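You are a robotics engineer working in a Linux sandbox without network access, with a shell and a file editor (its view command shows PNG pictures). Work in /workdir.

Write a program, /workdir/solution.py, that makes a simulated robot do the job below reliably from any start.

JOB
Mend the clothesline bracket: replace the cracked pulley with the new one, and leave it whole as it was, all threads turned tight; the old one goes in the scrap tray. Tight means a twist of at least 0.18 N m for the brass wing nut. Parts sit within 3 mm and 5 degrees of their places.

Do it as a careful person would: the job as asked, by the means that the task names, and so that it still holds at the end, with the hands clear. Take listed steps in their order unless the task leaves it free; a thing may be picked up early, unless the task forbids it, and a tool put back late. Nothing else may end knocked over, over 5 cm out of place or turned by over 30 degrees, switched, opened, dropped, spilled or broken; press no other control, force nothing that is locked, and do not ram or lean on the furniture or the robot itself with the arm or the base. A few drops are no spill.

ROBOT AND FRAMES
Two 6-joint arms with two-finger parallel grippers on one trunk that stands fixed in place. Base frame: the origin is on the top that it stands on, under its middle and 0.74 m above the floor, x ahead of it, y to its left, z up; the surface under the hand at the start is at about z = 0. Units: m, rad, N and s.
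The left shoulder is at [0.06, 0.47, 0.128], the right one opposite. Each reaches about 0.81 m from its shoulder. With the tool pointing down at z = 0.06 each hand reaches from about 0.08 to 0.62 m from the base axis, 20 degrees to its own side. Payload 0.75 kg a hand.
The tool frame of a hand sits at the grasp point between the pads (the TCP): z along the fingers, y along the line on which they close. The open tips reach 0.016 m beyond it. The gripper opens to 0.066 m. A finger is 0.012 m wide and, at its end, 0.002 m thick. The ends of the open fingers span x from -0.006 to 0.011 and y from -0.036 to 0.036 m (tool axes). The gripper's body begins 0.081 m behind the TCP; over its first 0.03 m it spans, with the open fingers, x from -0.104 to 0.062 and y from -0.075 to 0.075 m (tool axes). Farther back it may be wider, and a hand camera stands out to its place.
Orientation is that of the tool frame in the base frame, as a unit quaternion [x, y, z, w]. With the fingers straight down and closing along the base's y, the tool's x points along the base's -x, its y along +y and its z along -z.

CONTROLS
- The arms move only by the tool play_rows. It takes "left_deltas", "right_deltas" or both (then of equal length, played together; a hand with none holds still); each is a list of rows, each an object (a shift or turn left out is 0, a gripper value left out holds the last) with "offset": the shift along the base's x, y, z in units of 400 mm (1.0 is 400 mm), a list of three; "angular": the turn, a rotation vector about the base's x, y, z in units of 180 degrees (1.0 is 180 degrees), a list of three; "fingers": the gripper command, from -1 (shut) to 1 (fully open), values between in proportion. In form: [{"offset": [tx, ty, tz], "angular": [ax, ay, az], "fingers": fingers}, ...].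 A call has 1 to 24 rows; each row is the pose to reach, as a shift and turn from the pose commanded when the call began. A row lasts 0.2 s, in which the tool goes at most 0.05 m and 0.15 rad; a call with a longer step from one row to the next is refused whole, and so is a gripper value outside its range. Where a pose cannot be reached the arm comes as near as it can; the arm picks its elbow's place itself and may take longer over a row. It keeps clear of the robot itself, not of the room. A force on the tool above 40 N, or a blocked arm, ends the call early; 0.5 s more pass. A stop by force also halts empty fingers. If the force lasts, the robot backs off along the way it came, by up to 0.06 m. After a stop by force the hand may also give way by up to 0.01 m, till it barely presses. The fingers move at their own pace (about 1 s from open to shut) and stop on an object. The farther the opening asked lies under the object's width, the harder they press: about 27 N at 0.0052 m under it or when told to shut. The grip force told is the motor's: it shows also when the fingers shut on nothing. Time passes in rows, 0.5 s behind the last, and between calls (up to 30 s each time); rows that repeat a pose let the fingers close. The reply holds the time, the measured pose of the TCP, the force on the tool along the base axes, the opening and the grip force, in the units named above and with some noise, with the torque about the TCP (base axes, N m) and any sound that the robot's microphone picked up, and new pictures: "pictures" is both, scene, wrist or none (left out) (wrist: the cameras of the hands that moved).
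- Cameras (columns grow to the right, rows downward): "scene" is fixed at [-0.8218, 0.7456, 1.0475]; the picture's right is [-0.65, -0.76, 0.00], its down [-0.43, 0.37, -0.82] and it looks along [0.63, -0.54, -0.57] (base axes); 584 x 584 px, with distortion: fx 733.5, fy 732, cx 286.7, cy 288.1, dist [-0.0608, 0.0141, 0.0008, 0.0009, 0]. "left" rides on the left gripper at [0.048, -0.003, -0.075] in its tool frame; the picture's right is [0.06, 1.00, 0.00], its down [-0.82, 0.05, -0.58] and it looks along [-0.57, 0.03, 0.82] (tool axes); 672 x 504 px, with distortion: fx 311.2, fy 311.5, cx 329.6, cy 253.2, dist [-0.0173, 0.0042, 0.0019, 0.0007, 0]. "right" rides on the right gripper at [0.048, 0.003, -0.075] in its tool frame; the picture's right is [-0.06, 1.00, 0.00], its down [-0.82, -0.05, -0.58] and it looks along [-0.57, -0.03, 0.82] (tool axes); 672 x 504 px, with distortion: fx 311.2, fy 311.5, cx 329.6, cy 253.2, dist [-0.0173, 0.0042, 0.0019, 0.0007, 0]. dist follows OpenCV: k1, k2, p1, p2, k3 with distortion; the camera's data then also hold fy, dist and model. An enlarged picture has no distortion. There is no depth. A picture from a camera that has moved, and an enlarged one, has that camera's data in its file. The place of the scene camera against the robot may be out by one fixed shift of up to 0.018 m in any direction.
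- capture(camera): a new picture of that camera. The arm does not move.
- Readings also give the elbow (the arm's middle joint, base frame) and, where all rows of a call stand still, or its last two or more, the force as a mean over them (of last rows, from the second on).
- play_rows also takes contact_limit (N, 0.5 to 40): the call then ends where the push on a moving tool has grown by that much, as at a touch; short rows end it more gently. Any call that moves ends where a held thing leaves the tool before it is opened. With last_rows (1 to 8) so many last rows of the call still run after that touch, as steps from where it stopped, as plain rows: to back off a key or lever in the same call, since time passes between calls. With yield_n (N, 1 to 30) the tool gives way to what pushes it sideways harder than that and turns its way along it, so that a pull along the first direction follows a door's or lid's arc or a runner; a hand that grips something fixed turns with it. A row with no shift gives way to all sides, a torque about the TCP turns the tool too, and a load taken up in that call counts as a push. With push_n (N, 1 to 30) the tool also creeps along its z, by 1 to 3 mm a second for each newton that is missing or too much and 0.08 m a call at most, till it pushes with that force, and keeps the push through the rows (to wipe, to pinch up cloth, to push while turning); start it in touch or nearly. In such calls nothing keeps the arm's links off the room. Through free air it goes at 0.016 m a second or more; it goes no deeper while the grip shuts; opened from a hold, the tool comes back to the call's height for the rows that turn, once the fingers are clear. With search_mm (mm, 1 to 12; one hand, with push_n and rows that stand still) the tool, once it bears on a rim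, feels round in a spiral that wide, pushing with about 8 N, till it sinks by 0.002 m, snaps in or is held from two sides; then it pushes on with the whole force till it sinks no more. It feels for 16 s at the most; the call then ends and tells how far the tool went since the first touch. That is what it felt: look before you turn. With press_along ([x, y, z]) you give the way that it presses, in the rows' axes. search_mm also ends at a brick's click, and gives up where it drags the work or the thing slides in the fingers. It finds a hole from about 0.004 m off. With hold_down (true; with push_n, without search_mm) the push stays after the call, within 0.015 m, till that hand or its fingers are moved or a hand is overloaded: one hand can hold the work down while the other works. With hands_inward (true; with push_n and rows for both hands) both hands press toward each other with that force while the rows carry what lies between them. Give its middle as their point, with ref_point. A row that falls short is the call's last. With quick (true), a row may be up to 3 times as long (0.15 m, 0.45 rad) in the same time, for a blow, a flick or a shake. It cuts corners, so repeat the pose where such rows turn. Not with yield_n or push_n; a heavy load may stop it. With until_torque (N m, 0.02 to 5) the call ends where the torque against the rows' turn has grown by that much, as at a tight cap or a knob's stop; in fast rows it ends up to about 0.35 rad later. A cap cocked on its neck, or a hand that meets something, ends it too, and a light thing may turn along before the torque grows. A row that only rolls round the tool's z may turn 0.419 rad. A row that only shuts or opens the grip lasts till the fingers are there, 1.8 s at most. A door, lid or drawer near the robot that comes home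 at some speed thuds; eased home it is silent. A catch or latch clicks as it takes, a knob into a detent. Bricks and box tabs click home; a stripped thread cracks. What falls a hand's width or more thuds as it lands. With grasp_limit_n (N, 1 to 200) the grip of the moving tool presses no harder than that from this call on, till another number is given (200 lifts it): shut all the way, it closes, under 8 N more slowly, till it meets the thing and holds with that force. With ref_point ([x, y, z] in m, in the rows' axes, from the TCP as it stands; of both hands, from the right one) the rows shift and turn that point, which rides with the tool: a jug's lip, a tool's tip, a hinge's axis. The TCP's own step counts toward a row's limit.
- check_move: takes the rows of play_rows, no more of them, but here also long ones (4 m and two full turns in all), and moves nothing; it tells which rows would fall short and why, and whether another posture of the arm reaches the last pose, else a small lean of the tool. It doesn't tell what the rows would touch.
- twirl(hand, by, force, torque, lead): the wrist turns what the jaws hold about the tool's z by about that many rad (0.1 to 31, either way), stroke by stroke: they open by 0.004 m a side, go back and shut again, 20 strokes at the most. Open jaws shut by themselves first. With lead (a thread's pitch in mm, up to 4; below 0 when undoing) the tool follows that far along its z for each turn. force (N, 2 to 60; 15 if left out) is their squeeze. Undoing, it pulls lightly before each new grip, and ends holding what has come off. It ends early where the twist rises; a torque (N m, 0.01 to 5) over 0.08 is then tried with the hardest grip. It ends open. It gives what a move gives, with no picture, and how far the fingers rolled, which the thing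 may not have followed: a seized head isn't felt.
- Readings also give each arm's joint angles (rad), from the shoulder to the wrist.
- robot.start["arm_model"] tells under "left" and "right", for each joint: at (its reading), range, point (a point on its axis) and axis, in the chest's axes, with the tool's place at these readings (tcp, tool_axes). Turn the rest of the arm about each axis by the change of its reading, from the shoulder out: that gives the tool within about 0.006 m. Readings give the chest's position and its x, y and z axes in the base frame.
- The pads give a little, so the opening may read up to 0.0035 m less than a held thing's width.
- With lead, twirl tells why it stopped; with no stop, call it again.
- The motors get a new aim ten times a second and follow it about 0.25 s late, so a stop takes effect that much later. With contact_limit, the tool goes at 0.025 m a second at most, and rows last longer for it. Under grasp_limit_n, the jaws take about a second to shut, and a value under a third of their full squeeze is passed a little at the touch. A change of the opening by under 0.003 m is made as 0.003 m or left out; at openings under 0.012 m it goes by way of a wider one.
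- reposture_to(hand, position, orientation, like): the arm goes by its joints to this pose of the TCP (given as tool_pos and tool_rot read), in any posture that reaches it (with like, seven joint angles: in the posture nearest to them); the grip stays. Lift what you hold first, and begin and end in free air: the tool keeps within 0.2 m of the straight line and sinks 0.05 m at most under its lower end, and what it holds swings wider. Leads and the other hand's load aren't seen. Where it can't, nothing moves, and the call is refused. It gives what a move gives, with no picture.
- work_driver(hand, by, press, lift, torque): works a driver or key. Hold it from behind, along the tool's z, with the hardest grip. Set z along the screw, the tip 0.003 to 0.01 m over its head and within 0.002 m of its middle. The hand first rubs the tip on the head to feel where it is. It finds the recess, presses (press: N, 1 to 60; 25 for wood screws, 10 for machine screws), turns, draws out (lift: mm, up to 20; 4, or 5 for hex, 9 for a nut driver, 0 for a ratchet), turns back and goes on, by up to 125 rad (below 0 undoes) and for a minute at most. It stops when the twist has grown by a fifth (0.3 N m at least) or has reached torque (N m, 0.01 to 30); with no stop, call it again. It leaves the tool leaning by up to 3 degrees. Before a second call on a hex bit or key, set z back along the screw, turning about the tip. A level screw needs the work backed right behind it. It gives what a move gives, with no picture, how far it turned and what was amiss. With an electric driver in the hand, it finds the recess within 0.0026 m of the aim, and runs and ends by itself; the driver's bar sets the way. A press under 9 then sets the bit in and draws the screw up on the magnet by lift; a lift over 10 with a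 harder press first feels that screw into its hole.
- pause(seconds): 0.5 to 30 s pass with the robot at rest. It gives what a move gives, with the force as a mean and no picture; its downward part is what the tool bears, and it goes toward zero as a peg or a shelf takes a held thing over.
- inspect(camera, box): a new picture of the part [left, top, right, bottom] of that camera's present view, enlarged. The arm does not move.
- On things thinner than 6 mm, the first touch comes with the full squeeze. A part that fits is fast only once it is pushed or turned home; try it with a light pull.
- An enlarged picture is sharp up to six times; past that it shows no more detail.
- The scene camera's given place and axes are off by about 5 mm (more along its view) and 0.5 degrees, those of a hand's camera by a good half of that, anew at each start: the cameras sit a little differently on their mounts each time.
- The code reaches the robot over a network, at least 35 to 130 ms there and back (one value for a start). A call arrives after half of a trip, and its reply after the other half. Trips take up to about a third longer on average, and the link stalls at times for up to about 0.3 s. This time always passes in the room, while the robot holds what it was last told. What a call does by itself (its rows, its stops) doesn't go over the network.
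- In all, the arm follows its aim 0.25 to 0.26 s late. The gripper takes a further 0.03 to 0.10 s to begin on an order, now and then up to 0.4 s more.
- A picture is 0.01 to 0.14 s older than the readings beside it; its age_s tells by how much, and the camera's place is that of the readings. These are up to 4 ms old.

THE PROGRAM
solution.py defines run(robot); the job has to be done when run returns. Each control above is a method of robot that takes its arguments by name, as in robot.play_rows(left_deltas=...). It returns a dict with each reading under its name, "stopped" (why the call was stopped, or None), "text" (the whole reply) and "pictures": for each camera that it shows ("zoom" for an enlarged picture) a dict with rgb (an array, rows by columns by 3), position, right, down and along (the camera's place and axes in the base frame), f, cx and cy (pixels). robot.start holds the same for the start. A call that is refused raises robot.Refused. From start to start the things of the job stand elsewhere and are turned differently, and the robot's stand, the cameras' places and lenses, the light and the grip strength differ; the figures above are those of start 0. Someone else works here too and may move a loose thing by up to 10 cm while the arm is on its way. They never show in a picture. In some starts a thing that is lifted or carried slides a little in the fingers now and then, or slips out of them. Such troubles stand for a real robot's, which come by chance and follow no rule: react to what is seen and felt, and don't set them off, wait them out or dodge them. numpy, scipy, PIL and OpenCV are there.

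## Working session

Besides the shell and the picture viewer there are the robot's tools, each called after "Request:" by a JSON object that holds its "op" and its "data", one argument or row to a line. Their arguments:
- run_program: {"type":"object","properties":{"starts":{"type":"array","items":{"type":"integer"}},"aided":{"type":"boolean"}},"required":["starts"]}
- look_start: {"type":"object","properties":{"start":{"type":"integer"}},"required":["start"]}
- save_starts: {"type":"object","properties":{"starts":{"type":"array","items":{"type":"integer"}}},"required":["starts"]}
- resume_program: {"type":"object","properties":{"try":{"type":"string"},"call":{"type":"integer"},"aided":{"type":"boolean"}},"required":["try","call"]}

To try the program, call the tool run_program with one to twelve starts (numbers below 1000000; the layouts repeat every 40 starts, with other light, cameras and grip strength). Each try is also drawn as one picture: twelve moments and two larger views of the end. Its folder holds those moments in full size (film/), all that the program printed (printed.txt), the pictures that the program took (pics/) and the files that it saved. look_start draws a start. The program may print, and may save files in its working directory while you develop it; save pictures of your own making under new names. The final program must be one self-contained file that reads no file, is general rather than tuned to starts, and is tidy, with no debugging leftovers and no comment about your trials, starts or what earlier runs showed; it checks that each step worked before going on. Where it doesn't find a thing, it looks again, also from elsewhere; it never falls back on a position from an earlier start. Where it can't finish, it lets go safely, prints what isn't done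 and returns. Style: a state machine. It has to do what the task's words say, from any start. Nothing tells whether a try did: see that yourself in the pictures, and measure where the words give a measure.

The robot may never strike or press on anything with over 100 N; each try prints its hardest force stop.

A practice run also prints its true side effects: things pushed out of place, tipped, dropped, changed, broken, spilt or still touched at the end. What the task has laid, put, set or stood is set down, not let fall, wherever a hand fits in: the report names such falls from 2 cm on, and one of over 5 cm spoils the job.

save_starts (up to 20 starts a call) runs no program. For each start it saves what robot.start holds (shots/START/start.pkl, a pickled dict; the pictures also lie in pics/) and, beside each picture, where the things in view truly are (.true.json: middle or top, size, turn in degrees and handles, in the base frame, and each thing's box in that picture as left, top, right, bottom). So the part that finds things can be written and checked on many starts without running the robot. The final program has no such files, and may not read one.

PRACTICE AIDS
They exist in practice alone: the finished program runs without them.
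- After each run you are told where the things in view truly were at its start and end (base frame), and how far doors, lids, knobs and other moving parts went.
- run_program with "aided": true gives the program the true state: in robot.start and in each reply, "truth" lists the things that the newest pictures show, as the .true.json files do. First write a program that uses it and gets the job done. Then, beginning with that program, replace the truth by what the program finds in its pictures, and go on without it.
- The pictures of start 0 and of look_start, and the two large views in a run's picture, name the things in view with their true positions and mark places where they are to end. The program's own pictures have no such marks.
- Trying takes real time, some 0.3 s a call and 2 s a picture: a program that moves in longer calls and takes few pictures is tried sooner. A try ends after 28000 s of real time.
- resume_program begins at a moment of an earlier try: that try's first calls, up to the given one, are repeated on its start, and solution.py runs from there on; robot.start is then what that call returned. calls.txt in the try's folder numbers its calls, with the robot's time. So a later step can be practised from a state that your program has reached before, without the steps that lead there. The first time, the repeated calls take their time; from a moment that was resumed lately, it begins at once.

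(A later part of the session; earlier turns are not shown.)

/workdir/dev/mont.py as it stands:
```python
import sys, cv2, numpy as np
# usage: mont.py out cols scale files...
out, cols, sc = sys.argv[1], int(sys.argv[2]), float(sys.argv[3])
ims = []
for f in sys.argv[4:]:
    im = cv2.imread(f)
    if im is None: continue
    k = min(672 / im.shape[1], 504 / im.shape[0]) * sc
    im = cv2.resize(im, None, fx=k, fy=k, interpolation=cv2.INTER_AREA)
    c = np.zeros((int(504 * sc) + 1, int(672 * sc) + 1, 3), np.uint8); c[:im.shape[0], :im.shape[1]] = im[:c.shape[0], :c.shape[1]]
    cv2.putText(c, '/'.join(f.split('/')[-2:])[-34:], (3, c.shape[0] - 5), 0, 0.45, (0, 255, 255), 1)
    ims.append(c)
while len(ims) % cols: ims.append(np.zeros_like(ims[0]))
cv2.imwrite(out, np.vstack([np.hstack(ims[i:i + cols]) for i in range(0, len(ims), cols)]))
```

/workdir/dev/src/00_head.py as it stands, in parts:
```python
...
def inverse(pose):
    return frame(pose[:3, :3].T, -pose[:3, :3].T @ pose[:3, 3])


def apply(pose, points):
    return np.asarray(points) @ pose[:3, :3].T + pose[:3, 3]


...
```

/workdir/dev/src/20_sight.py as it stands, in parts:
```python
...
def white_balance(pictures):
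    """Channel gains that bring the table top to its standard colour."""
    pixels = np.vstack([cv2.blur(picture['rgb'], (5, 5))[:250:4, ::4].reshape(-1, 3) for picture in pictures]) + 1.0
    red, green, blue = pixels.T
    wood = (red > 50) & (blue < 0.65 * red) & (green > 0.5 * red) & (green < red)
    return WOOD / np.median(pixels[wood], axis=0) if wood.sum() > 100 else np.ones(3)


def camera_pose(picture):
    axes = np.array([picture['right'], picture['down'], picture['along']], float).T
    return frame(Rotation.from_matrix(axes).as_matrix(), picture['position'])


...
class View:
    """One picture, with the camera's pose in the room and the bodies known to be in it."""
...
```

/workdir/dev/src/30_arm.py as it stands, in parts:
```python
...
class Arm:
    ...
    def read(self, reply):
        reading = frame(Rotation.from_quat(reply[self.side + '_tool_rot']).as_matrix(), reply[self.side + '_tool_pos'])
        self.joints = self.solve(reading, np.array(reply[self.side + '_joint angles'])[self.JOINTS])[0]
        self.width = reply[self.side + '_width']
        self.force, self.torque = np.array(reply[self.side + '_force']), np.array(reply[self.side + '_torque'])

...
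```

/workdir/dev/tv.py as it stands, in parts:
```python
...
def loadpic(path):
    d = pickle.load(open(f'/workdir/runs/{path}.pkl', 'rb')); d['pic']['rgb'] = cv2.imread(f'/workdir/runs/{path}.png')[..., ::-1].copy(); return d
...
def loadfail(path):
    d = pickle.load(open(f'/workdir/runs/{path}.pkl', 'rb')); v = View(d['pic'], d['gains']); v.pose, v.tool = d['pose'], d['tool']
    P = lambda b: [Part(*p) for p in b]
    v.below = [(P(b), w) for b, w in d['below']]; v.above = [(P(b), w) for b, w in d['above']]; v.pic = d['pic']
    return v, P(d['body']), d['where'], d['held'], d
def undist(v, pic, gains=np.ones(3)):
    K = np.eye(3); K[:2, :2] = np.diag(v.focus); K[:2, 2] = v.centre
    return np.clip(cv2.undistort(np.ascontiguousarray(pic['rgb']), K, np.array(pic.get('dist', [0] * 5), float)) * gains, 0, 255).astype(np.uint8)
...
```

```bash
cd /workdir; grep -n '##' runs/022_start0/dbg.txt | head -30; awk '/## lay_aside/{p=1} p' runs/022_start0/dbg.txt | cut -c1-220 | head -120
```

```text
19:  36   48.5 ## unscrew wing nut
158: 211  424.9 ## unscrew wing nut
345: 463  972.2 ## lay_aside keeper bar
368: 491 1023.4 ## scrap cracked pulley
384: 512 1035.9 ## scrap: the cracked pulley is not where it was
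386: 515 1040.3 ## find cracked pulley
400: 530 1049.1 ## scrap cracked pulley
423: 560 1084.8 ## scrap: the cracked pulley does not come free
436: 576 1116.4 ## scrap cracked pulley
473: 616 1138.7 ## scrap: the cracked pulley does not show in the fingers
476: 620 1144.0 ## find cracked pulley
584: 731 1237.5 ## find: the cracked pulley is not in sight
 463  972.2 ## lay_aside keeper bar
 464  972.2  plan transfer right 3.03 [197.9, -106.3, 96.0] y91 t0.0 [0. 0. 1.] 0.0s
 465  972.2   route right [[99, -74, 120], [198, -106, 171], [198, -106, 171]] 0.4s
 468  978.2    align right True ['0.93/41'] [0.3, -3.2, 1.5] [-0.5, -0.3, -0.1]
 468  978.2   follow keeper bar True ['0.88/152'] [198.2, -107.4, 82.3] y91 t0.1 d [0.7, -3.5, 4.3] tool [-0.6, 0.1, 85.8] TRUE [195.0, -105.0, 83.0] y-90 t0 err [3.2, -2.4, 4.3]
 470  986.4    settle 2 [198.2, -109.7, 118.3] y91 t0.1 [0.3, 0.4, 0.7] F [0.6, 3.8, 0.2]
 471  986.4    align right True ['0.91/42'] [0.3, 1.9, -0.5] [0.0, 0.1, 0.2]
 471  986.4   follow keeper bar True ['0.87/184'] [198.3, -106.5, 80.8] y91 t1.7 d [-0.0, 0.9, -1.5] tool [2.9, 2.6, 38.0] TRUE [195.0, -105.0, 83.0] y-90 t0 err [3.3, -1.7, 2.8]
 474  997.3    settle 3 [198.3, -109.4, 98.7] y91 t1.7 [2.0, -0.1, -0.4] F [0.9, 1.3, -0.3]
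 475  997.3    align right True ['1.00/47'] [-0.1, 0.4, -0.6] [0.1, 0.2, -0.0]
 475  997.3   follow keeper bar True ['0.86/203'] [198.5, -106.4, 80.2] y91 t1.1 d [0.2, 0.0, -0.6] tool [2.7, 0.1, 17.9] TRUE [195.0, -105.0, 83.0] y-90 t0 err [3.5, -1.5, 2.2]
 477 1001.7    shift [0.0, 0.0, 50.0] -> [-1.1, -1.5, 41.5] F [0.2, -0.3, -4.8] w 0.0236
 478 1001.7   hold keeper bar True ['0.96/248'] [7.5, -0.1, 17.8] y0 t1.1 w 0.0236 at [197.2, -103.5, 121.9] y91 t1.1 TRUE [194.0, -106.0, 124.0] y-90 t1 err [3.3, 2.6, 2.9]
 479 1001.7  plan put right 0.80 [338.8, -338.8, 17.7] y91 t1.1 [0. 0. 1.] 0.1s
 480 1001.7   route right [[199, -109, 150], [339, -339, 150], [339, -339, 68]] 0.5s
 484 1007.4    align right False ['0.00/0'] [0.0, 0.0, 0.0] [0.0, 0.0, 0.0]
 484 1007.4   hold keeper bar True ['1.00/257'] [7.3, -0.1, 17.9] y0 t1.3 w 0.0236 at [336.6, -329.3, 56.8] y91 t1.2 TRUE [328.0, -332.0, 59.0] y-89 t0 err [8.6, 2.6, 2.8]
 486 1014.8    settle 2 [338.8, -338.6, 51.8] y91 t1.3 [-0.9, 0.1, 0.4] F [1.2, -0.1, -3.1]
 487 1018.6    settle 1 [338.8, -338.6, 21.8] y91 t1.3 [-0.4, -0.0, 1.0] F [1.5, 1.5, -2.4]
 488 1019.9    shift [-0.0, -0.0, -8.0] -> [4.0, 1.7, -3.1] F [-0.2, 0.9, 4.2] w 0.0236
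 490 1023.4    shift [0.0, 0.0, 55.0] -> [-7.8, -3.2, 44.3] F [-0.5, 0.6, -3.3] w 0.0496
 491 1023.4    align right False ['0.00/0'] [0.0, 0.0, 0.0] [0.0, 0.0, 0.0]
 491 1023.4   follow keeper bar True ['0.81/162'] [340.3, -343.8, 3.0] y91 t0.8 d [-2.3, -14.6, 1.0] tool [-4.4, 6.0, 61.2] TRUE [332.0, -331.0, 5.0] y-89 t0 err [8.3, -12.8, 3.0]
 491 1023.4 ## scrap cracked pulley
 500 1023.4  plan put none 0.1s
 500 1023.4  plan put none 0.1s
 500 1023.4  plan put none 0.1s
 501 1023.4  plan put right 7.98 [226.4, 183.6, 20.2] y95 t30.0 [0. 0. 1.] 0.1s
 502 1023.4  plan put left 2.53 [233.1, 199.3, 20.2] y-175 t30.0 [0. 0. 1.] 0.2s
 503 1023.4  plan put left 1.60 [230.5, 199.0, 22.0] y-175 t15.0 [0. 0. 1.] 0.2s
 504 1023.4  plan put left 1.62 [224.3, 198.5, 23.2] y-175 t15.0 [0. 0. 1.] 0.2s
 505 1023.4    check: right hand would fall short: row 8 (row 8: the arm is stretched; short by 0.011 m and 0.035 rad; another posture of the arm reaches the last pose)
 506 1023.4  plan put right 12.88 [223.9, 194.8, 22.5] y-108 t30.0 [0. 0. 1.] 0.2s
 507 1023.4  plan put left 2.16 [221.2, 198.2, 22.5] y-175 t30.0 [0. 0. 1.] 0.3s
 507 1023.4  plan transfer left 1.39 [197.6, -98.5, 77.0] y-89 t15.0 [0. 0. 1.] 1.9s
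 508 1023.4   route right [[338, -339, 70], [250, -400, 300], [250, -400, 300]] 0.3s
 510 1031.4   route left [[241, 399, 306], [198, -98, 152], [198, -98, 152]] 0.2s
 512 1035.9    align left True ['0.99/106'] [-4.5, -3.8, -7.0] [-0.5, -1.1, -0.5]
 512 1035.9   follow cracked pulley False ['0.64/78', '0.64/78'] [196.6, -99.8, 59.0] y91 t0.0 d [0.0, 0.0, 0.0] tool [-10.2, 6.1, 82.4] TRUE [195.0, -105.0, 68.0] y-90 t0 err [1.6, 5.2, -0.0]
 512 1035.9 ## scrap: the cracked pulley is not where it was
 514 1039.1    shift [0.0, 0.0, 50.0] -> [0.1, -1.2, 50.3] F [-3.2, 12.6, -4.1] w 0.066
 515 1040.3 ## find cracked pulley
 516 1040.3    check: right hand would fall short: row 7, 8, 9 (row 7: the arm would meet the other arm; short by 0.012 m and 0.017 rad; no clear posture reaches the last pose from here; it do
 517 1040.3    check: right hand would fall short: row 7, 8, 9 (row 7: the arm would meet the other arm; short by 0.015 m and 0.035 rad; no clear posture reaches the last pose from here; it do
 518 1040.3    check: right hand would fall short: row 8, 9 (row 8: the arm would meet the other arm; short by 0.062 m and 0.122 rad; no clear posture reaches the last pose from here; it does 
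 519 1040.3    check: right hand would fall short: row 8, 9 (row 8: the arm would meet the other arm; short by 0.074 m and 0.209 rad; no clear posture reaches the last pose from here; it does 
 520 1040.3    check: right hand would fall short: row 8, 9 (row 8: the arm would meet the other arm; short by 0.07 m and 0.209 rad; no clear posture reaches the last pose from here; it does w
 521 1040.3    check: right hand would fall short: row 7, 8, 9 (row 7: the arm would meet the other arm; short by 0.023 m and 0.105 rad; no clear posture reaches the last pose from here; it do
 522 1040.3    check: right hand would fall short: row 7, 8, 9 (row 7: the arm would meet the other arm; short by 0.017 m and 0.14 rad; no clear posture reaches the last pose from here; it doe
 523 1040.3    check: right hand would fall short: row 8, 9 (row 8: the arm would meet the other arm; short by 0.068 m and 0.384 rad; no clear posture reaches the last pose from here; it does 
 524 1040.3    check: right hand would fall short: row 7, 8, 9 (row 7: the arm would meet the other arm; short by 0.04 m and 0.035 rad; no clear posture reaches the last pose from here; it doe
 526 1040.3   route left [[200, -99, 195], [250, 400, 300], [250, 400, 300]] 0.2s
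 528 1046.2   route right [[252, -397, 302], [142, -155, 184], [142, -155, 184]] 0.1s
 530 1049.1    align right True ['0.99/152'] [-0.8, 0.7, -1.6] [-0.5, 0.8, -0.3]
 530 1049.1   follow cracked pulley True ['0.80/55'] [199.3, -98.3, 57.9] y90 t0.6 d [2.7, 1.5, -1.1] tool [-22.9, 5.9, 149.7] TRUE [195.0, -105.0, 68.0] y-90 t0 err [4.3, 6.8, -1.1]
 530 1049.1 ## scrap cracked pulley
 539 1049.1  plan put none 0.1s
 539 1049.1  plan put none 0.1s
 539 1049.1  plan put none 0.1s
 540 1049.1  plan put right 7.29 [226.4, 183.6, 20.2] y95 t30.0 [0. 0. 1.] 0.1s
 541 1049.1  plan put left 1.60 [230.5, 199.0, 22.0] y-175 t15.0 [0. 0. 1.] 0.2s
 542 1049.1  plan put left 2.53 [233.1, 199.3, 20.2] y-175 t30.0 [0. 0. 1.] 0.3s
 543 1049.1  plan put left 1.62 [224.3, 198.5, 23.2] y-175 t15.0 [0. 0. 1.] 0.3s
 544 1049.1    check: right hand would fall short: row 8 (row 8: the arm is stretched; short by 0.006 m and 0.017 rad; another posture of the arm reaches the last pose)
 545 1049.1  plan put right 10.89 [232.5, 188.5, 22.5] y-108 t30.0 [0. 0. 1.] 0.1s
 546 1049.1  plan put left 2.16 [221.2, 198.2, 22.5] y-175 t30.0 [0. 0. 1.] 0.2s
 546 1049.1  plan transfer left 1.36 [199.4, -92.8, 75.9] y-90 t15.5 [0. 0. 1.] 1.9s
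 547 1049.1   route right [[143, -155, 183], [250, -400, 300], [250, -400, 300]] 0.1s
 549 1056.2   route left [[250, 401, 300], [199, -93, 151], [199, -93, 151]] 0.2s
 551 1060.9    align left True ['0.99/104'] [-0.4, 0.2, 0.2] [-0.0, -0.3, 0.1]
 551 1060.9   follow cracked pulley True ['0.68/69'] [198.2, -99.6, 55.5] y88 t0.6 d [-0.8, -2.0, -2.5] tool [-8.5, 1.8, 93.7] TRUE [195.0, -105.0, 68.0] y-90 t0 err [3.2, 5.5, -3.5]
 554 1072.4    settle 3 [198.3, -94.1, 99.4] y-93 t15.5 [-0.2, -0.6, -2.4] F [0.4, -2.0, -0.7]
 555 1072.4    align left True ['1.00/110'] [1.6, 0.2, 0.0] [-0.0, 0.0, 0.2]
 555 1072.4   follow cracked pulley True ['0.73/92'] [198.4, -99.7, 55.0] y86 t0.9 d [0.0, -0.0, -0.4] tool [-4.6, -1.4, 42.3] TRUE [195.0, -105.0, 68.0] y-90 t0 err [3.3, 5.2, -4.0]
 557 1080.1    settle 2 [198.5, -94.6, 73.1] y-94 t14.4 [-0.3, 0.2, -0.2] F [0.0, 0.3, -0.5]
 558 1080.1    align left True ['0.94/90'] [0.7, -0.0, -0.5] [-0.1, -0.1, -0.0]
 558 1080.1   follow cracked pulley True ['0.70/99'] [198.2, -99.5, 55.4] y86 t1.6 d [-0.2, 0.3, 0.4] tool [1.3, -1.4, 18.4] TRUE [195.0, -105.0, 68.0] y-90 t0 err [3.2, 5.3, -3.6]
 560 1084.8    shift [0.0, 0.0, 50.0] -> [-0.6, 0.9, 34.5] F [0.5, 0.0, -4.4] w 0.0548
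 560 1084.8 ## scrap: the cracked pulley does not come free
 561 1084.8   hold cracked pulley True ['0.77/122'] [0.9, 0.1, 18.6] y-179 t18.0 w 0.0548 at [197.7, -97.2, 89.5] y85 t5.0 TRUE [194.0, -104.0, 102.0] y-90 t2 err [3.7, 6.0, -3.5]
 562 1086.3    shift [0.0, 0.0, 30.0] -> [0.4, -1.8, 35.9] F [-0.2, 3.8, -4.0] w 0.0548
 563 1086.3  plan put left 1.04 [73.3, 167.7, 17.4] y-21 t18.0 [0. 0. 1.] 0.3s
 564 1086.3   route left [[198, -94, 152], [73, 168, 150], [73, 168, 67]] 1.0s
 568 1099.9    align left False ['0.00/0'] [0.0, 0.0, 0.0] [0.0, 0.0, 0.0]
 568 1099.9   hold cracked pulley True ['0.75/118'] [1.1, 0.1, 18.4] y180 t16.1 w 0.0548 at [80.1, 162.5, 65.0] y159 t3.4 TRUE [79.0, 163.0, 73.0] y-17 t3 err [0.6, -0.4, 1.0]
 570 1107.2    settle 2 [73.7, 167.6, 51.4] y-22 t16.1 [-0.4, 1.2, -0.4] F [-1.1, -0.1, -1.4]
 571 1111.0    settle 1 [73.7, 167.6, 21.4] y-22 t16.1 [0.1, 0.5, 0.7] F [-0.4, -0.4, 0.2]
 572 1112.2    shift [-0.0, -0.0, -8.0] -> [0.2, -3.1, -3.2] F [-0.4, 0.2, 6.7] w 0.0548
 574 1115.1    shift [0.0, 0.0, 55.0] -> [1.9, 7.9, 46.7] F [-0.2, 0.4, -4.3] w 0.0656
 575 1115.1    align left False ['0.00/0'] [0.0, 0.0, 0.0] [0.0, 0.0, 0.0]
 575 1115.1   follow cracked pulley True ['0.99/104'] [79.1, 163.9, -0.1] y158 t0.4 d [-0.7, 1.3, -1.7] tool [-10.9, 5.5, 64.7] TRUE [78.0, 164.0, 9.0] y-18 t0 err [1.1, -0.1, -0.1]
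 576 1116.4 ## scrap cracked pulley
 582 1116.4    check: right hand would fall short: row 8, 9, 10, 11, 12 (row 8: the arm would meet the other arm; short by 0.05 m and 0.07 rad; no clear posture reaches the last pose from here
 583 1116.4    check: right hand would fall short: row 12 (row 12: the arm would meet the other arm; short by 0.019 m and 0.0 rad; no clear posture reaches the last pose from here; it does wit
 584 1116.4    check: right hand would fall short: row 8, 9, 10, 11, 12 (row 8: the arm would meet the other arm; short by 0.06 m and 0.07 rad; no clear posture reaches the last pose from here
 585 1116.4    check: right hand would fall short: row 8, 9, 10, 11, 12 (row 8: the arm would meet the other arm; short by 0.056 m and 0.07 rad; no clear posture reaches the last pose from her
 586 1116.4    check: right hand would fall short: row 7, 8, 12 (row 7: the arm is stretched; short by 0.008 m and 0.017 rad; no clear posture reaches the last pose from here; it does with the
 587 1116.4    check: right hand would fall short: row 12 (row 12: the arm would meet the other arm; short by 0.017 m and 0.0 rad; no clear posture reaches the last pose from here; it does wit
 588 1116.4    check: right hand would fall short: row 12 (row 12: the arm would meet the other arm; short by 0.015 m and 0.0 rad; no clear posture reaches the last pose from here; it does wit
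 589 1116.4    check: right hand would fall short: row 12 (row 12: the arm would meet the other arm; short by 0.016 m and 0.0 rad; no clear posture reaches the last pose from here; it does wit
 590 1116.4    check: right hand would fall short: row 8, 9, 10, 11, 12 (row 8: the arm would meet the other arm; short by 0.065 m and 0.244 rad; no clear posture reaches the last pose from he
 591 1116.4    check: right hand would fall short: row 8, 9, 10, 11, 12 (row 8: the arm would meet the other arm; short by 0.057 m and 0.227 rad; no clear posture reaches the last pose from he
 592 1116.4    check: right hand would fall short: row 8, 9, 10, 11, 12 (row 8: the arm would meet the other arm; short by 0.055 m and 0.07 rad; another posture of the arm reaches the last pos
 593 1116.4    check: right hand would fall short: row 8, 9, 10, 11, 12 (row 8: the arm would meet the other arm; short by 0.076 m and 0.07 rad; no clear posture reaches the last pose from her
 594 1116.4    check: right hand would fall short: row 12 (row 12: the arm would meet the other arm; short by 0.02 m and 0.0 rad; another posture of the arm reaches the last pose)
 597 1116.4  plan put left 1.61 [223.0, 199.3, 23.0] y-18 t0.0 [0. 0. 1.] 0.3s
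 598 1116.4  plan put left 1.64 [226.0, 198.7, 23.2] y5 t15.0 [0. 0. 1.] 0.3s
 599 1116.4  plan put left 1.66 [219.9, 198.1, 22.0] y5 t15.0 [0. 0. 1.] 0.2s
 600 1116.4  plan put left 2.61 [217.2, 197.9, 20.2] y5 t30.0 [0. 0. 1.] 0.2s
 601 1116.4  plan put left 2.16 [229.2, 198.9, 22.5] y5 t30.0 [0. 0. 1.] 0.2s
 601 1116.4  plan transfer left 0.02 [77.0, 164.7, 18.9] y-22 t0.4 [0. 0. 1.] 2.3s
 602 1116.4   route left [[74, 168, 69], [77, 165, 94], [77, 165, 94]] 0.2s
 604 1123.0    align left False ['0.00/0'] [0.0, 0.0, 0.0] [0.0, 0.0, 0.0]
 604 1123.0   follow cracked pulley True ['0.81/92'] [75.7, 166.3, -0.5] y157 t1.0 d [-3.4, 2.4, -0.4] tool [0.7, -0.2, 92.7] TRUE [78.0, 164.0, 9.0] y-18 t0 err [-2.2, 2.2, -0.5]
 605 1127.4    settle 1 [73.8, 167.0, 44.5] y-23 t1.0 [-1.8, -0.0, -0.2] F [0.2, -1.9, 0.2]
 606 1127.4    align left False ['0.00/0'] [0.0, 0.0, 0.0] [0.0, 0.0, 0.0]
 606 1127.4   follow cracked pulley True ['0.69/96'] [76.2, 164.8, 0.3] y155 t0.8 d [0.5, -1.5, 0.8] tool [6.6, -0.3, 44.3] TRUE [78.0, 164.0, 9.0] y-18 t0 err [-1.9, 0.7, 0.3]
 607 1131.5    settle 1 [73.9, 165.6, 19.2] y-25 t0.8 [0.5, -0.1, 0.5] F [-0.5, -1.0, -0.7]
 608 1131.5    align left False ['0.00/0'] [0.0, 0.0, 0.0] [0.0, 0.0, 0.0]
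 608 1131.5   follow cracked pulley True ['0.75/108'] [76.2, 163.9, 0.4] y156 t1.4 d [0.0, -0.8, 0.1] tool [3.2, -0.4, 19.5] TRUE [78.0, 164.0, 9.0] y-18 t0 err [-1.9, -0.3, 0.4]
```

```bash
cd /workdir; sed -n '158,200p' runs/022_start0/dbg.txt | cut -c1-200; echo ...; sed -n '325,345p;462,480p' runs/022_start0/dbg.txt | cut -c1-220; ls runs/022_start0/*FAIL.jpg | head -20; cd runs/022_start0; python3 ../../dev/mont.py ../../pics/v.png 2 1 v0512_follow_FAIL.jpg v0558_follow.jpg v0608_follow.jpg v0616_hold_FAIL.jpg $(ls *FAIL.jpg | sed -n '3,4p')
```

```text
 211  424.9 ## unscrew wing nut
 212  424.9  plan strokes right 3.16 [198.5, -17.4, 107.5] y-179 t0.0 [0. 0. 1.] 0.3s
 213  424.9   route right [[296, -160, 120], [199, -17, 182], [199, -17, 182]] 0.7s
 217  434.9    align right True ['0.97/349'] [-2.3, 3.9, -0.1] [0.8, -0.5, -0.7]
 217  434.9   follow wing nut True ['0.86/70'] [196.9, -14.5, 86.1] y91 t0.3 d [0.9, 0.1, -1.9] tool [-1.5, 5.8, 95.0] TRUE [195.0, -15.0, 99.0] y-90 t0 err [1.8, 0.4, -2.4]
 221  448.0    settle 3 [196.9, -15.7, 131.6] y91 t0.0 [-0.5, 0.3, -0.7] F [0.4, 3.2, -0.7]
 222  448.0    align right True ['0.96/321'] [1.0, -1.8, 0.6] [-0.2, -0.2, -0.0]
 222  448.0   follow wing nut True ['0.83/94'] [196.3, -14.2, 88.7] y91 t0.3 d [-0.8, 0.1, 2.6] tool [0.4, -0.9, 43.2] TRUE [195.0, -15.0, 99.0] y-90 t0 err [1.3, 0.7, 0.2]
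 224  455.6    settle 2 [196.3, -15.4, 108.2] y91 t0.0 [-0.8, -0.3, 0.4] F [-0.8, -1.1, -0.6]
 225  455.6    align right True ['0.95/339'] [-0.1, 0.3, -0.2] [0.1, 0.1, 0.0]
 225  455.6   follow wing nut True ['0.99/112'] [196.2, -14.0, 88.8] y91 t0.4 d [-0.1, 0.2, 0.1] tool [2.0, 1.8, 20.0] TRUE [195.0, -15.0, 99.0] y-90 t0 err [1.3, 1.0, 0.3]
 227  462.8    twist 3.14 Tz -0.15 F [-1.6, -2.1, -0.7] w 0.0132 j7 -0.31
 228  463.6    shift [0.0, 0.0, 10.0] -> [0.0, -0.1, 0.2] F [-0.3, -0.9, -9.2] w 0.0132
 229  464.4    shift [-0.0, -0.0, -10.0] -> [0.0, -0.0, -0.0] F [1.6, 5.4, 3.4] w 0.0132
 234  478.7    settle 3 [196.4, -15.0, 109.2] y90 t0.0 [0.2, -0.9, 0.8] F [0.7, 1.3, -0.2]
 235  478.7    align right True ['0.94/335'] [-0.1, -0.8, -0.0] [0.6, -0.1, -0.2]
 235  478.7   follow wing nut True ['0.97/111'] [196.9, -13.9, 89.3] y-92 t1.0 d [0.5, -0.2, -0.4] tool [2.2, 0.6, 21.1] TRUE [195.0, -15.0, 99.0] y87 t0 err [2.1, 1.1, 0.8]
 237  485.9    twist 3.16 Tz -0.1 F [-0.4, 0.1, 0.1] w 0.0132 j7 -0.30
 238  486.7    shift [0.0, 0.0, 10.0] -> [0.0, -1.2, 1.7] F [-1.5, -4.3, -15.0] w 0.0126
 239  487.5    shift [-0.0, -0.0, -10.0] -> [0.1, -0.1, 0.1] F [1.3, 3.5, 3.3] w 0.0124
 244  501.5    settle 3 [198.1, -16.4, 109.9] y88 t0.0 [0.4, -1.0, 0.3] F [0.5, 1.1, -1.5]
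 245  501.5    align right True ['0.94/341'] [-0.2, -0.2, -0.2] [0.3, 0.0, -0.0]
 245  501.5   follow wing nut True ['0.90/104'] [197.1, -13.8, 89.6] y70 t1.3 d [-1.1, 1.3, -0.9] tool [3.8, -0.6, 20.8] TRUE [195.0, -15.0, 100.0] y-111 t0 err [2.3, 1.1, 0.1]
 248  511.3    settle 2 [197.5, -12.7, 109.1] y-110 t0.0 [-0.7, 0.0, -0.6] F [0.9, 0.9, -1.4]
 249  511.3    align right True ['0.96/205'] [-2.3, 1.0, 0.6] [0.8, 0.1, -0.0]
 249  511.3   follow wing nut True ['0.91/100'] [197.1, -14.4, 89.3] y70 t1.6 d [-0.0, -0.6, -0.3] tool [-0.6, -1.5, 19.8] TRUE [195.0, -15.0, 100.0] y-111 t0 err [2.4, 0.6, -0.2]
 251  518.8    settle 2 [197.5, -13.3, 108.8] y-110 t0.0 [0.2, 0.6, -0.8] F [0.2, -0.7, -2.2]
 252  518.8    align right True ['0.97/194'] [0.2, 0.0, -0.2] [0.1, -0.1, 0.0]
 252  518.8   follow wing nut True ['0.91/106'] [197.0, -14.5, 89.4] y70 t1.8 d [-0.0, -0.2, 0.1] tool [2.6, -0.5, 18.8] TRUE [195.0, -15.0, 100.0] y-111 t0 err [2.4, 0.4, -0.1]
 254  522.2    twist 0.37 Tz -0.05 F [-0.5, -3.5, -1.4] w 0.0132 j7 -0.31
 255  523.0    shift [0.0, 0.0, 10.0] -> [-0.2, -0.6, 1.8] F [-1.2, -5.1, -9.6] w 0.0134
 256  523.9    shift [-0.0, -0.0, -10.0] -> [0.1, -0.0, -0.0] F [0.1, -0.2, 0.2] w 0.0132
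 261  537.8    settle 3 [197.3, -16.4, 109.1] y90 t0.0 [0.7, -0.5, -1.7] F [0.6, 1.8, -1.5]
 262  537.8    align right True ['0.93/328'] [2.5, -1.1, 0.0] [-0.4, -0.1, 0.0]
 262  537.8   follow wing nut True ['0.98/112'] [197.2, -13.5, 89.9] y91 t1.7 d [-0.1, 1.7, 0.3] tool [1.0, -1.2, 17.6] TRUE [195.0, -15.0, 100.0] y-90 t0 err [2.5, 1.4, 0.4]
 263  541.8    settle 1 [197.2, -14.7, 109.4] y91 t0.0 [-1.0, 0.3, -0.5] F [-0.3, 3.3, -0.5]
 264  541.8    align right True ['0.93/328'] [0.1, -0.5, 0.1] [0.0, -0.0, 0.0]
 264  541.8   follow wing nut True ['0.99/112'] [197.2, -13.8, 89.7] y91 t1.7 d [0.0, -0.3, -0.3] tool [1.0, 1.9, 19.6] TRUE [195.0, -15.0, 100.0] y-90 t0 err [2.5, 1.2, 0.1]
 266  549.0    twist 3.15 Tz -0.1 F [-0.9, -5.0, -0.4] w 0.0124 j7 -0.30
 267  549.9    shift [0.0, 0.0, 10.0] -> [-0.1, -0.6, 1.3] F [-1.5, -3.0, -16.2] w 0.0124
 268  550.7    shift [-0.0, -0.0, -10.0] -> [0.1, -0.1, 0.4] F [1.4, 5.6, 3.7] w 0.0124
 271  558.3    settle 1 [197.9, -16.3, 110.3] y90 t0.0 [0.1, -1.1, 0.5] F [0.0, -1.7, -2.0]
 272  558.3    align right True ['0.92/341'] [-0.3, 0.1, -0.2] [0.0, 0.0, 0.0]
...
 443  936.4    settle 3 [197.7, -15.4, 114.4] y91 t0.0 [-1.0, 2.2, -0.0] F [1.4, 4.8, 0.3]
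 444  936.4    align right True ['0.93/317'] [2.9, -1.3, -0.3] [-0.3, -0.1, 0.0]
 444  936.4   follow wing nut True ['0.99/105'] [197.5, -13.6, 94.9] y91 t1.7 d [-0.2, 0.7, 0.0] tool [-3.0, 0.4, 19.3] TRUE [195.0, -15.0, 105.0] y-90 t0 err [2.8, 1.3, 0.4]
 445  940.3    settle 1 [197.5, -14.8, 114.4] y91 t0.0 [1.0, 0.0, -0.2] F [0.3, -0.2, -1.5]
 446  940.3    align right True ['0.94/335'] [-0.5, -0.2, -0.1] [-0.0, 0.1, 0.0]
 446  940.3   follow wing nut True ['0.98/111'] [197.4, -13.6, 95.0] y90 t1.7 d [-0.0, 0.0, 0.1] tool [1.6, -0.1, 19.4] TRUE [195.0, -15.0, 105.0] y-90 t0 err [2.7, 1.4, 0.5]
 448  947.5    twist 3.15 Tz -0.07 F [-0.6, -5.3, -1.9] w 0.0132 j7 -0.29
 449  948.4    shift [0.0, 0.0, 10.0] -> [-1.2, -3.0, 5.4] F [-1.6, -6.9, -2.7] w 0.0132
 450  950.0    shift [0.0, 0.0, 30.0] -> [-0.1, 2.2, 28.9] F [-1.5, -5.9, -3.0] w 0.0132
 451  950.0   hold wing nut True ['0.89/100'] [1.3, -0.3, 19.9] y1 t2.0 w 0.0132 at [196.9, -14.3, 134.2] y-90 t4.3 TRUE [193.0, -16.0, 144.0] y88 t5 err [3.8, 2.5, 0.7]
 452  950.0  plan put right 0.51 [98.5, -73.0, 19.9] y-179 t2.0 [0. 0. 1.] 0.1s
 453  950.0   route right [[196, -12, 155], [98, -73, 150], [98, -73, 70]] 0.5s
 456  956.5    align right False ['0.68/36'] [0.0, 0.0, 0.0] [0.0, 0.0, 0.0]
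 456  956.5   hold wing nut True ['0.91/103'] [1.2, -0.2, 20.2] y1 t1.5 w 0.0132 at [98.9, -71.7, 61.9] y-179 t1.9 TRUE [95.0, -74.0, 72.0] y0 t1 err [4.2, 2.2, 0.4]
 458  964.0    settle 2 [98.4, -72.9, 54.3] y-179 t1.5 [0.5, -0.9, 0.0] F [0.7, 0.7, -1.0]
 459  967.9    settle 1 [98.4, -72.9, 24.3] y-179 t1.5 [0.3, -1.5, -0.1] F [-0.4, -1.7, -1.0]
 460  969.1    shift [-0.0, -0.0, -8.0] -> [0.4, 3.5, -1.4] F [0.6, -0.3, 2.2] w 0.0132
 462  972.2    shift [0.0, 0.0, 55.0] -> [-0.6, -5.2, 42.7] F [0.1, -0.9, -4.0] w 0.0502
 463  972.2    align right False ['0.50/92', '0.51/92'] [0.0, 0.0, 0.0] [0.0, 0.0, 0.0]
 463  972.2   follow wing nut True ['0.95/83'] [95.7, -70.4, 0.9] y-178 t0.7 d [-2.4, -0.0, -1.6] tool [2.8, 4.7, 64.7] TRUE [93.0, -73.0, 11.0] y1 t0 err [2.8, 2.7, 0.4]
 463  972.2 ## lay_aside keeper bar
 607 1131.5    settle 1 [73.9, 165.6, 19.2] y-25 t0.8 [0.5, -0.1, 0.5] F [-0.5, -1.0, -0.7]
 608 1131.5    align left False ['0.00/0'] [0.0, 0.0, 0.0] [0.0, 0.0, 0.0]
 608 1131.5   follow cracked pulley True ['0.75/108'] [76.2, 163.9, 0.4] y156 t1.4 d [0.0, -0.8, 0.1] tool [3.2, -0.4, 19.5] TRUE [78.0, 164.0, 9.0] y-18 t0 err [-1.9, -0.3, 0.4]
 610 1135.9    shift [0.0, 0.0, 50.0] -> [0.4, 3.5, 44.5] F [0.1, 1.3, -4.0] w 0.0544
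 611 1135.9   hold cracked pulley True ['0.75/121'] [2.3, -0.1, 19.7] y179 t2.2 w 0.0544 at [76.4, 168.1, 44.9] y156 t3.4 TRUE [78.0, 167.0, 53.0] y-18 t1 err [-1.6, 0.6, 0.9]
 612 1135.9  plan put left 1.52 [223.4, 200.7, 23.6] y-41 t2.2 [0. 0. 1.] 0.2s
 613 1135.9   route left [[74, 165, 70], [223, 201, 119], [223, 201, 119]] 0.3s
 615 1138.7    align left False ['0.00/0'] [0.0, 0.0, 0.0] [0.0, 0.0, 0.0]
 615 1138.7   follow scrap tray True ['0.90/103', '0.79/96'] [225.7, 201.7, 0.5] y95 t1.2 d [0.5, 3.2, 0.5] tool [2.0, -8.8, 114.5] TRUE [230.0, 195.0, 14.0] y-86 t0 err [-4.2, 6.5, 0.5]
 616 1138.7    align left False ['0.00/0'] [0.0, 0.0, 0.0] [0.0, 0.0, 0.0]
 616 1138.7   hold cracked pulley False ['0.56/91', '0.58/93', '0.57/92', '0.54/95', '0.16/21'] [2.3, -0.1, 19.7] y179 t2.2 w 0.0544 at [221.4, 198.1, 95.8] y140 t0.7 TRUE [225.0, 194.0, 104.0] y-35 t2 err [-3.5, 4.1, 0.
 616 1138.7 ## scrap: the cracked pulley does not show in the fingers
 617 1138.7   hold cracked pulley False ['0.59/94', '0.57/92', '0.58/94', '0.53/93', '0.20/27'] [2.3, -0.1, 19.7] y179 t2.2 w 0.0544 at [221.4, 198.1, 96.0] y140 t0.7 TRUE [225.0, 194.0, 105.0] y-35 t2 err [-3.5, 4.0, 0.
 619 1142.9    shift [0.0, 0.0, 50.0] -> [0.8, 0.7, 46.0] F [-1.1, 0.0, -2.9] w 0.066
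 620 1144.0 ## find cracked pulley
 622 1144.0   route left [[223, 201, 169], [222, 199, 200], [222, 199, 200]] 0.3s
 625 1153.2    align left False ['1.00/23', '1.00/23'] [0.0, 0.0, 0.0] [0.0, 0.0, 0.0]
 625 1153.2   follow cracked pulley False ['0.08/10', '0.00/0'] [222.3, 198.7, 95.1] y140 t0.8 d [0.0, 0.0, 0.0] tool [-1.9, -2.9, 103.7] TRUE [223.0, 192.0, 13.0] y-31 t0 err [-0.6, 6.6, 91.1]
 625 1153.2   search cracked pulley False ['0.23/14'] [222.3, 198.7, 95.1] y140 t0.8 TRUE [223.0, 192.0, 13.0] y-31 t0 err [-0.6, 6.6, 91.1]
runs/022_start0/v0512_follow_FAIL.jpg
runs/022_start0/v0616_hold_FAIL.jpg
runs/022_start0/v0617_hold_FAIL.jpg
runs/022_start0/v0625_follow_FAIL.jpg
runs/022_start0/v0625_search_FAIL.jpg
runs/022_start0/v0629_follow_FAIL.jpg
runs/022_start0/v0629_search_FAIL.jpg
runs/022_start0/v0633_follow_FAIL.jpg
runs/022_start0/v0633_search_FAIL.jpg
runs/022_start0/v0637_follow_FAIL.jpg
runs/022_start0/v0637_search_FAIL.jpg
runs/022_start0/v0641_follow_FAIL.jpg
runs/022_start0/v0641_search_FAIL.jpg
runs/022_start0/v0645_follow_FAIL.jpg
runs/022_start0/v0645_search_FAIL.jpg
runs/022_start0/v0649_follow_FAIL.jpg
runs/022_start0/v0649_search_FAIL.jpg
runs/022_start0/v0653_follow_FAIL.jpg
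runs/022_start0/v0653_search_FAIL.jpg
runs/022_start0/v0657_follow_FAIL.jpg
```

View /workdir/pics/v.png

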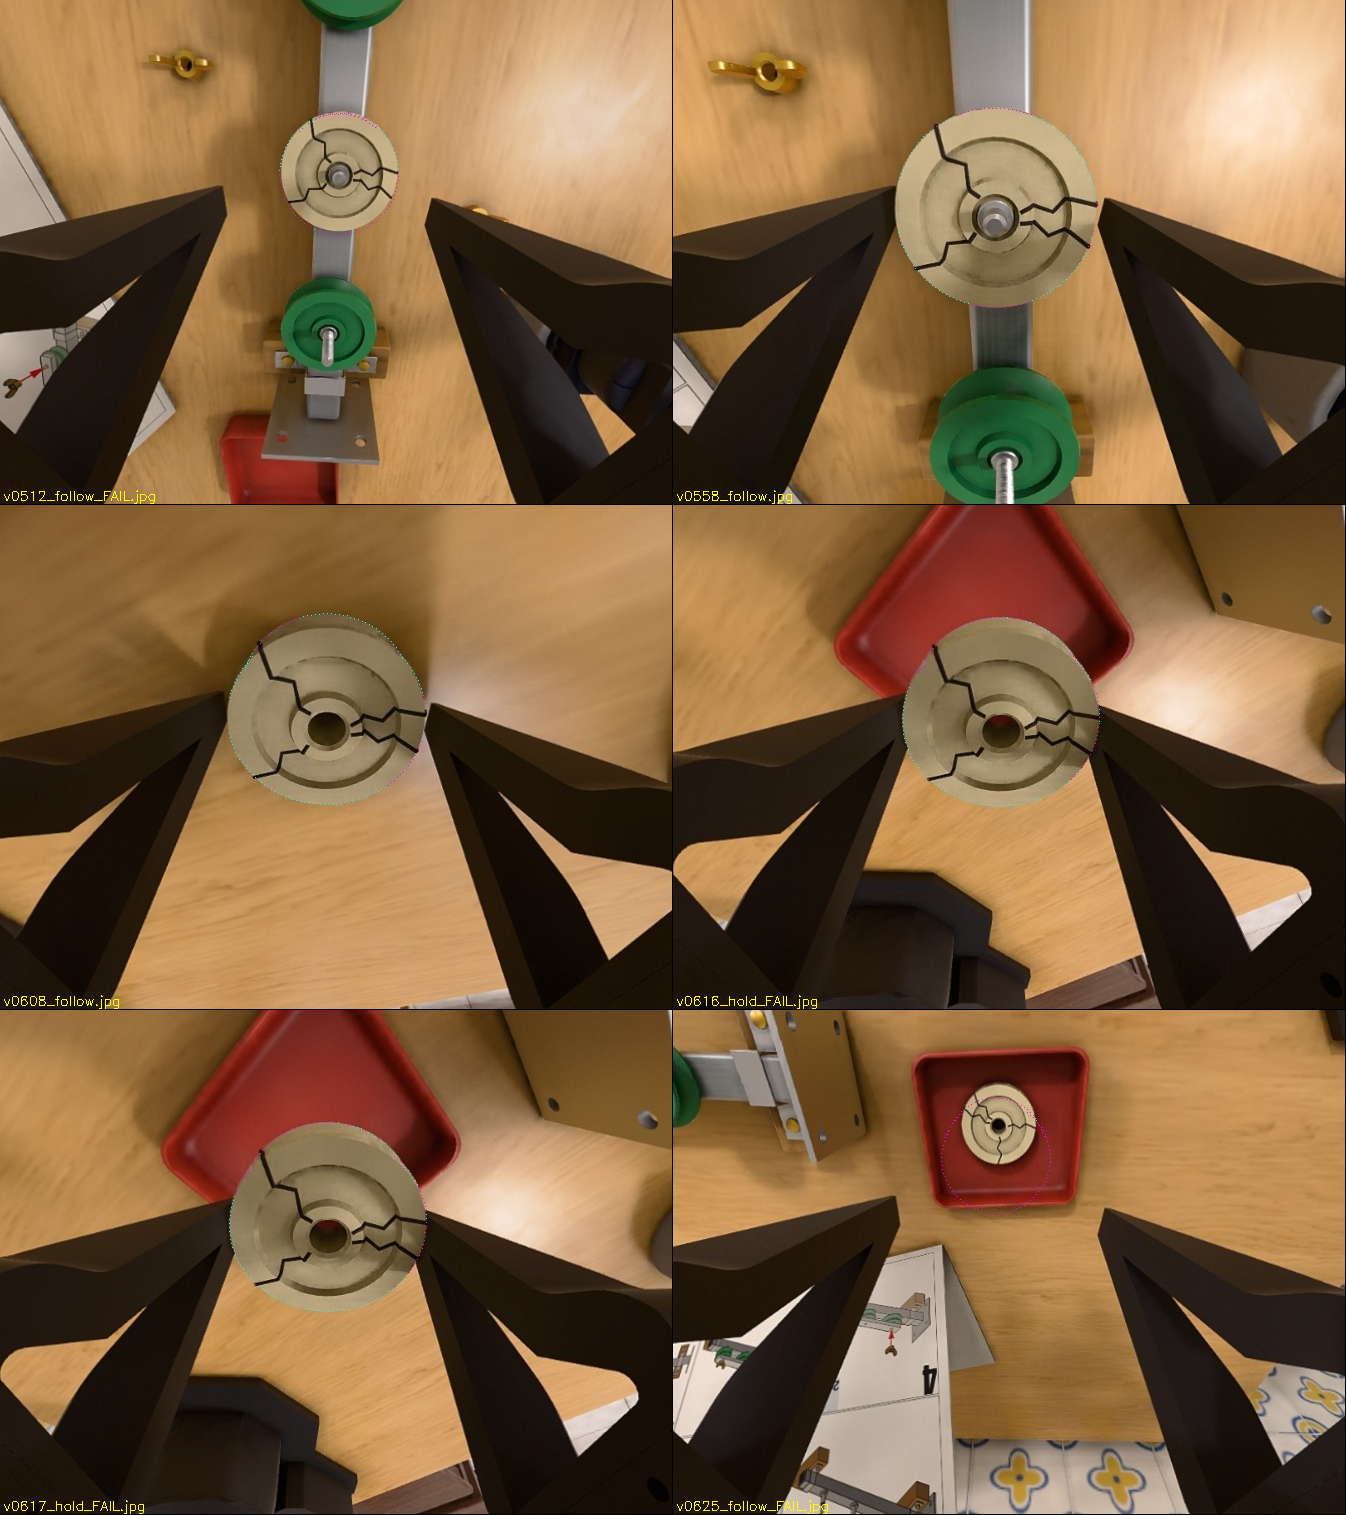

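```bash
cd /workdir/dev; cat > t7.py <<'EOF'
exec(open('tv.py').read())
tiles = []
def show(pic, g):
    v = View(pic, g); im = undist(v, pic, g); r, gg, b = cv2.split(cv2.GaussianBlur(im.astype(np.float32), (0, 0), 0.8))
    hue = (gg - b) / np.maximum(r - b, 1); sat = (r - b) / np.maximum(r, 1)
    m = (gg - b > 0.66 * (r - b)) & (r > 0.97 * gg) & (b < 0.84 * r) & (b > 0.42 * r) & (gg > 40)
    u = lambda x: np.dstack([np.clip(x * 255, 0, 255).astype(np.uint8)] * 3)
    tiles.append(cv2.resize(np.hstack([im[..., ::-1], u((hue - 0.4) * 2), u(m * 1.)]), None, fx=0.37, fy=0.37, interpolation=cv2.INTER_AREA))
for n in ('v0512_follow_FAIL', 'v0616_hold_FAIL', 'v0625_follow_FAIL'):
    v, body, pose, held, d = loadfail('022_start0/' + n); show(v.pic, d['gains'])
for s in (3, 13, 15, 22, 23, 25, 27, 30, 33):
    best = None
    for side in ('left', 'right'):
        ds = [loadpic(f'019_start{s}/{side}_{k}') for k in range(7)]; g = white_balance([d['pic'] for d in ds[:4]])
        for d in ds:
            for t in d['truth'] or []:
                if t['name'] == 'cracked pulley':
                    v = camera_pose(d['pic']); p = apply(inverse(v), t['centre']); e = np.hypot(*(p[:2] / p[2] - [0, -0.3]))
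                    if best is None or e < best[0]: best = e, d['pic'], g
    if best: show(best[1], best[2])
while len(tiles) % 2: tiles.append(tiles[0] * 0)
cv2.imwrite('../pics/v.png', np.vstack([np.hstack(tiles[i:i + 2]) for i in range(0, len(tiles), 2)]))
EOF
python3 t7.py; grep -m1 'other arm' ../runs/022_start0/calls.txt | cut -c1-400; head -c 600 ../runs/022_start0/calls.txt
```

```text
1 2.7 s play_rows
2 4.5 s play_rows
3 4.7 s capture
4 6.5 s play_rows
5 6.6 s capture
6 7.7 s play_rows
7 7.8 s capture
8 9.0 s play_rows
9 9.1 s capture
10 10.2 s play_rows
11 10.3 s capture
12 13.9 s play_rows
13 14.0 s capture
14 17.5 s play_rows
15 17.6 s capture
16 18.9 s play_rows
17 19.0 s capture
18 22.5 s play_rows
19 26.2 s play_rows
20 26.9 s capture
21 28.7 s play_rows
22 28.9 s capture
23 29.9 s play_rows
24 30.0 s capture
25 31.1 s play_rows
26 31.2 s capture
27 32.4 s play_rows
28 32.5 s capture
29 36.2 s play_rows
30 36.4 s capture
31 39.8 s play_rows
32 40.0 s capture
33 41.2 
```

View /workdir/pics/v.png

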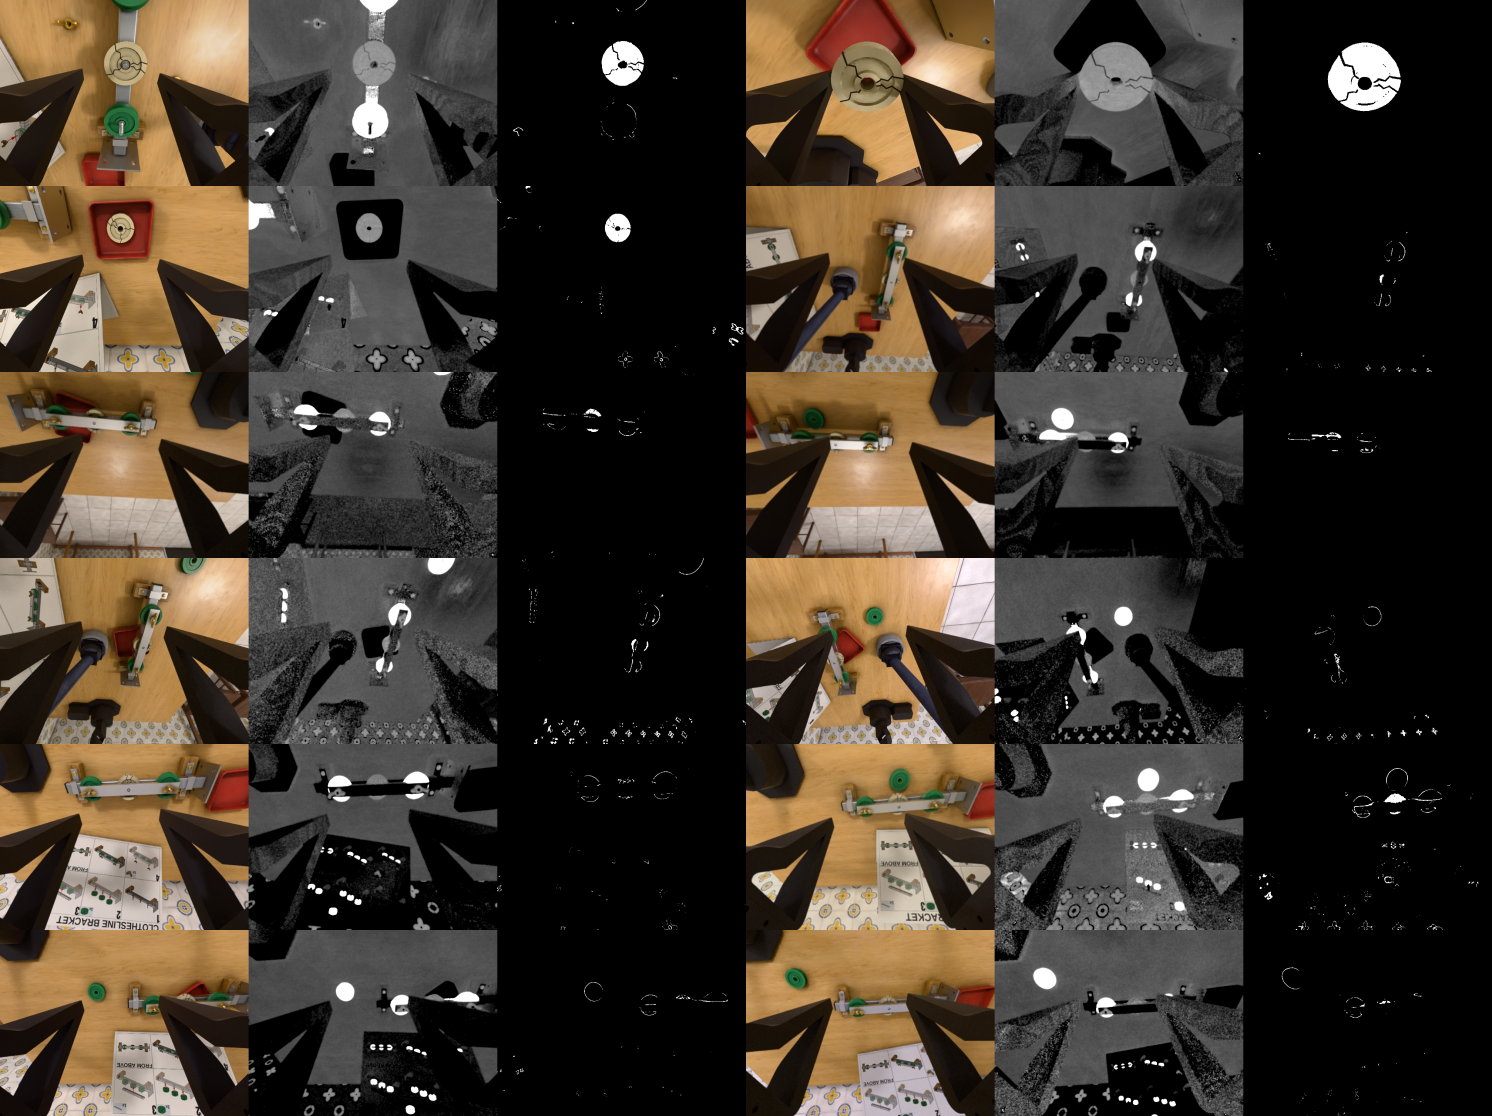

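```bash
cd /workdir/dev; cat t2.py
```

```text
from tv import *
class Fake:
    def __init__(s, run):
        s.start = pickle.load(open(f'/workdir/runs/{run}/log.pkl', 'rb'))['start']
        st = run.split('start')[1]; s.start['pictures'] = pickle.load(open(f'/workdir/shots/{st}/start.pkl', 'rb'))['pictures']
def setup(st):
    run = f'019_start{st}'; R = Fake(run); arms = {h: Arm(R, h) for h in ('left', 'right')}; views = []; pics = []
    for h, a in arms.items():
        ds = [loadpic(f'{run}/{h}_{i}') for i in 'p0123456']
        a.gains = white_balance([d['pic'] for d in ds[:5]]); assert a.align_camera(ds[0]['pic'])
        for d in ds: a.read(d['last']); views.append(a.view(d['pic'])); pics.append(d['pic'])
    return R, arms, views, pics
if __name__ == '__main__':
  out = []
  for st in sys.argv[1:]:
    t0 = time.time(); R, arms, views, pics = setup(st); room = Room(list(arms.values())); t1 = time.time()
    room.find_bracket(views); t2 = time.time()
    T = {t['name'] + ('L' if t['name'] == 'pulley' and t['centre'][2] < .02 else ''): t for t in R.start['truth'] if 'centre' in t}
    print(st, 'bracket', room.bracket[:2, 3], np.degrees(yaw_of(room.bracket)).round(1), T['keeper bar']['centre'], T['keeper bar']['yaw'])
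    s = ''
    for th in (room.tray, room.new):
        if room.search(views, th): s += f' {th.name[0]}{(th.pose[:2, 3] * 1e3).round().astype(int).tolist()}' + ('%d' % np.degrees(yaw_of(th.pose)) if th is room.tray else '')
    t3 = time.time(); room.map_table(views)
    print('  ', s); print('   truth', [(T[k]['centre'][:2], T[k]['yaw']) for k in ('scrap tray', 'pulleyL') if k in T], 'times %.1f %.1f %.1f %.1f' % (t1 - t0, t2 - t1, t3 - t2, time.time() - t3))
    im = np.dstack([room.free * 120 + 60, (room.margin > 0) * 160, np.clip(-room.margin * 3000, 0, 255)]).astype(np.uint8)[::-1, ::-1]
    out.append(im)
  while len(out) % 5: out.append(out[0] * 0)
  cv2.imwrite('../pics/v.png', np.vstack([np.hstack(out[i:i + 5]) for i in range(0, len(out), 5)]))
```

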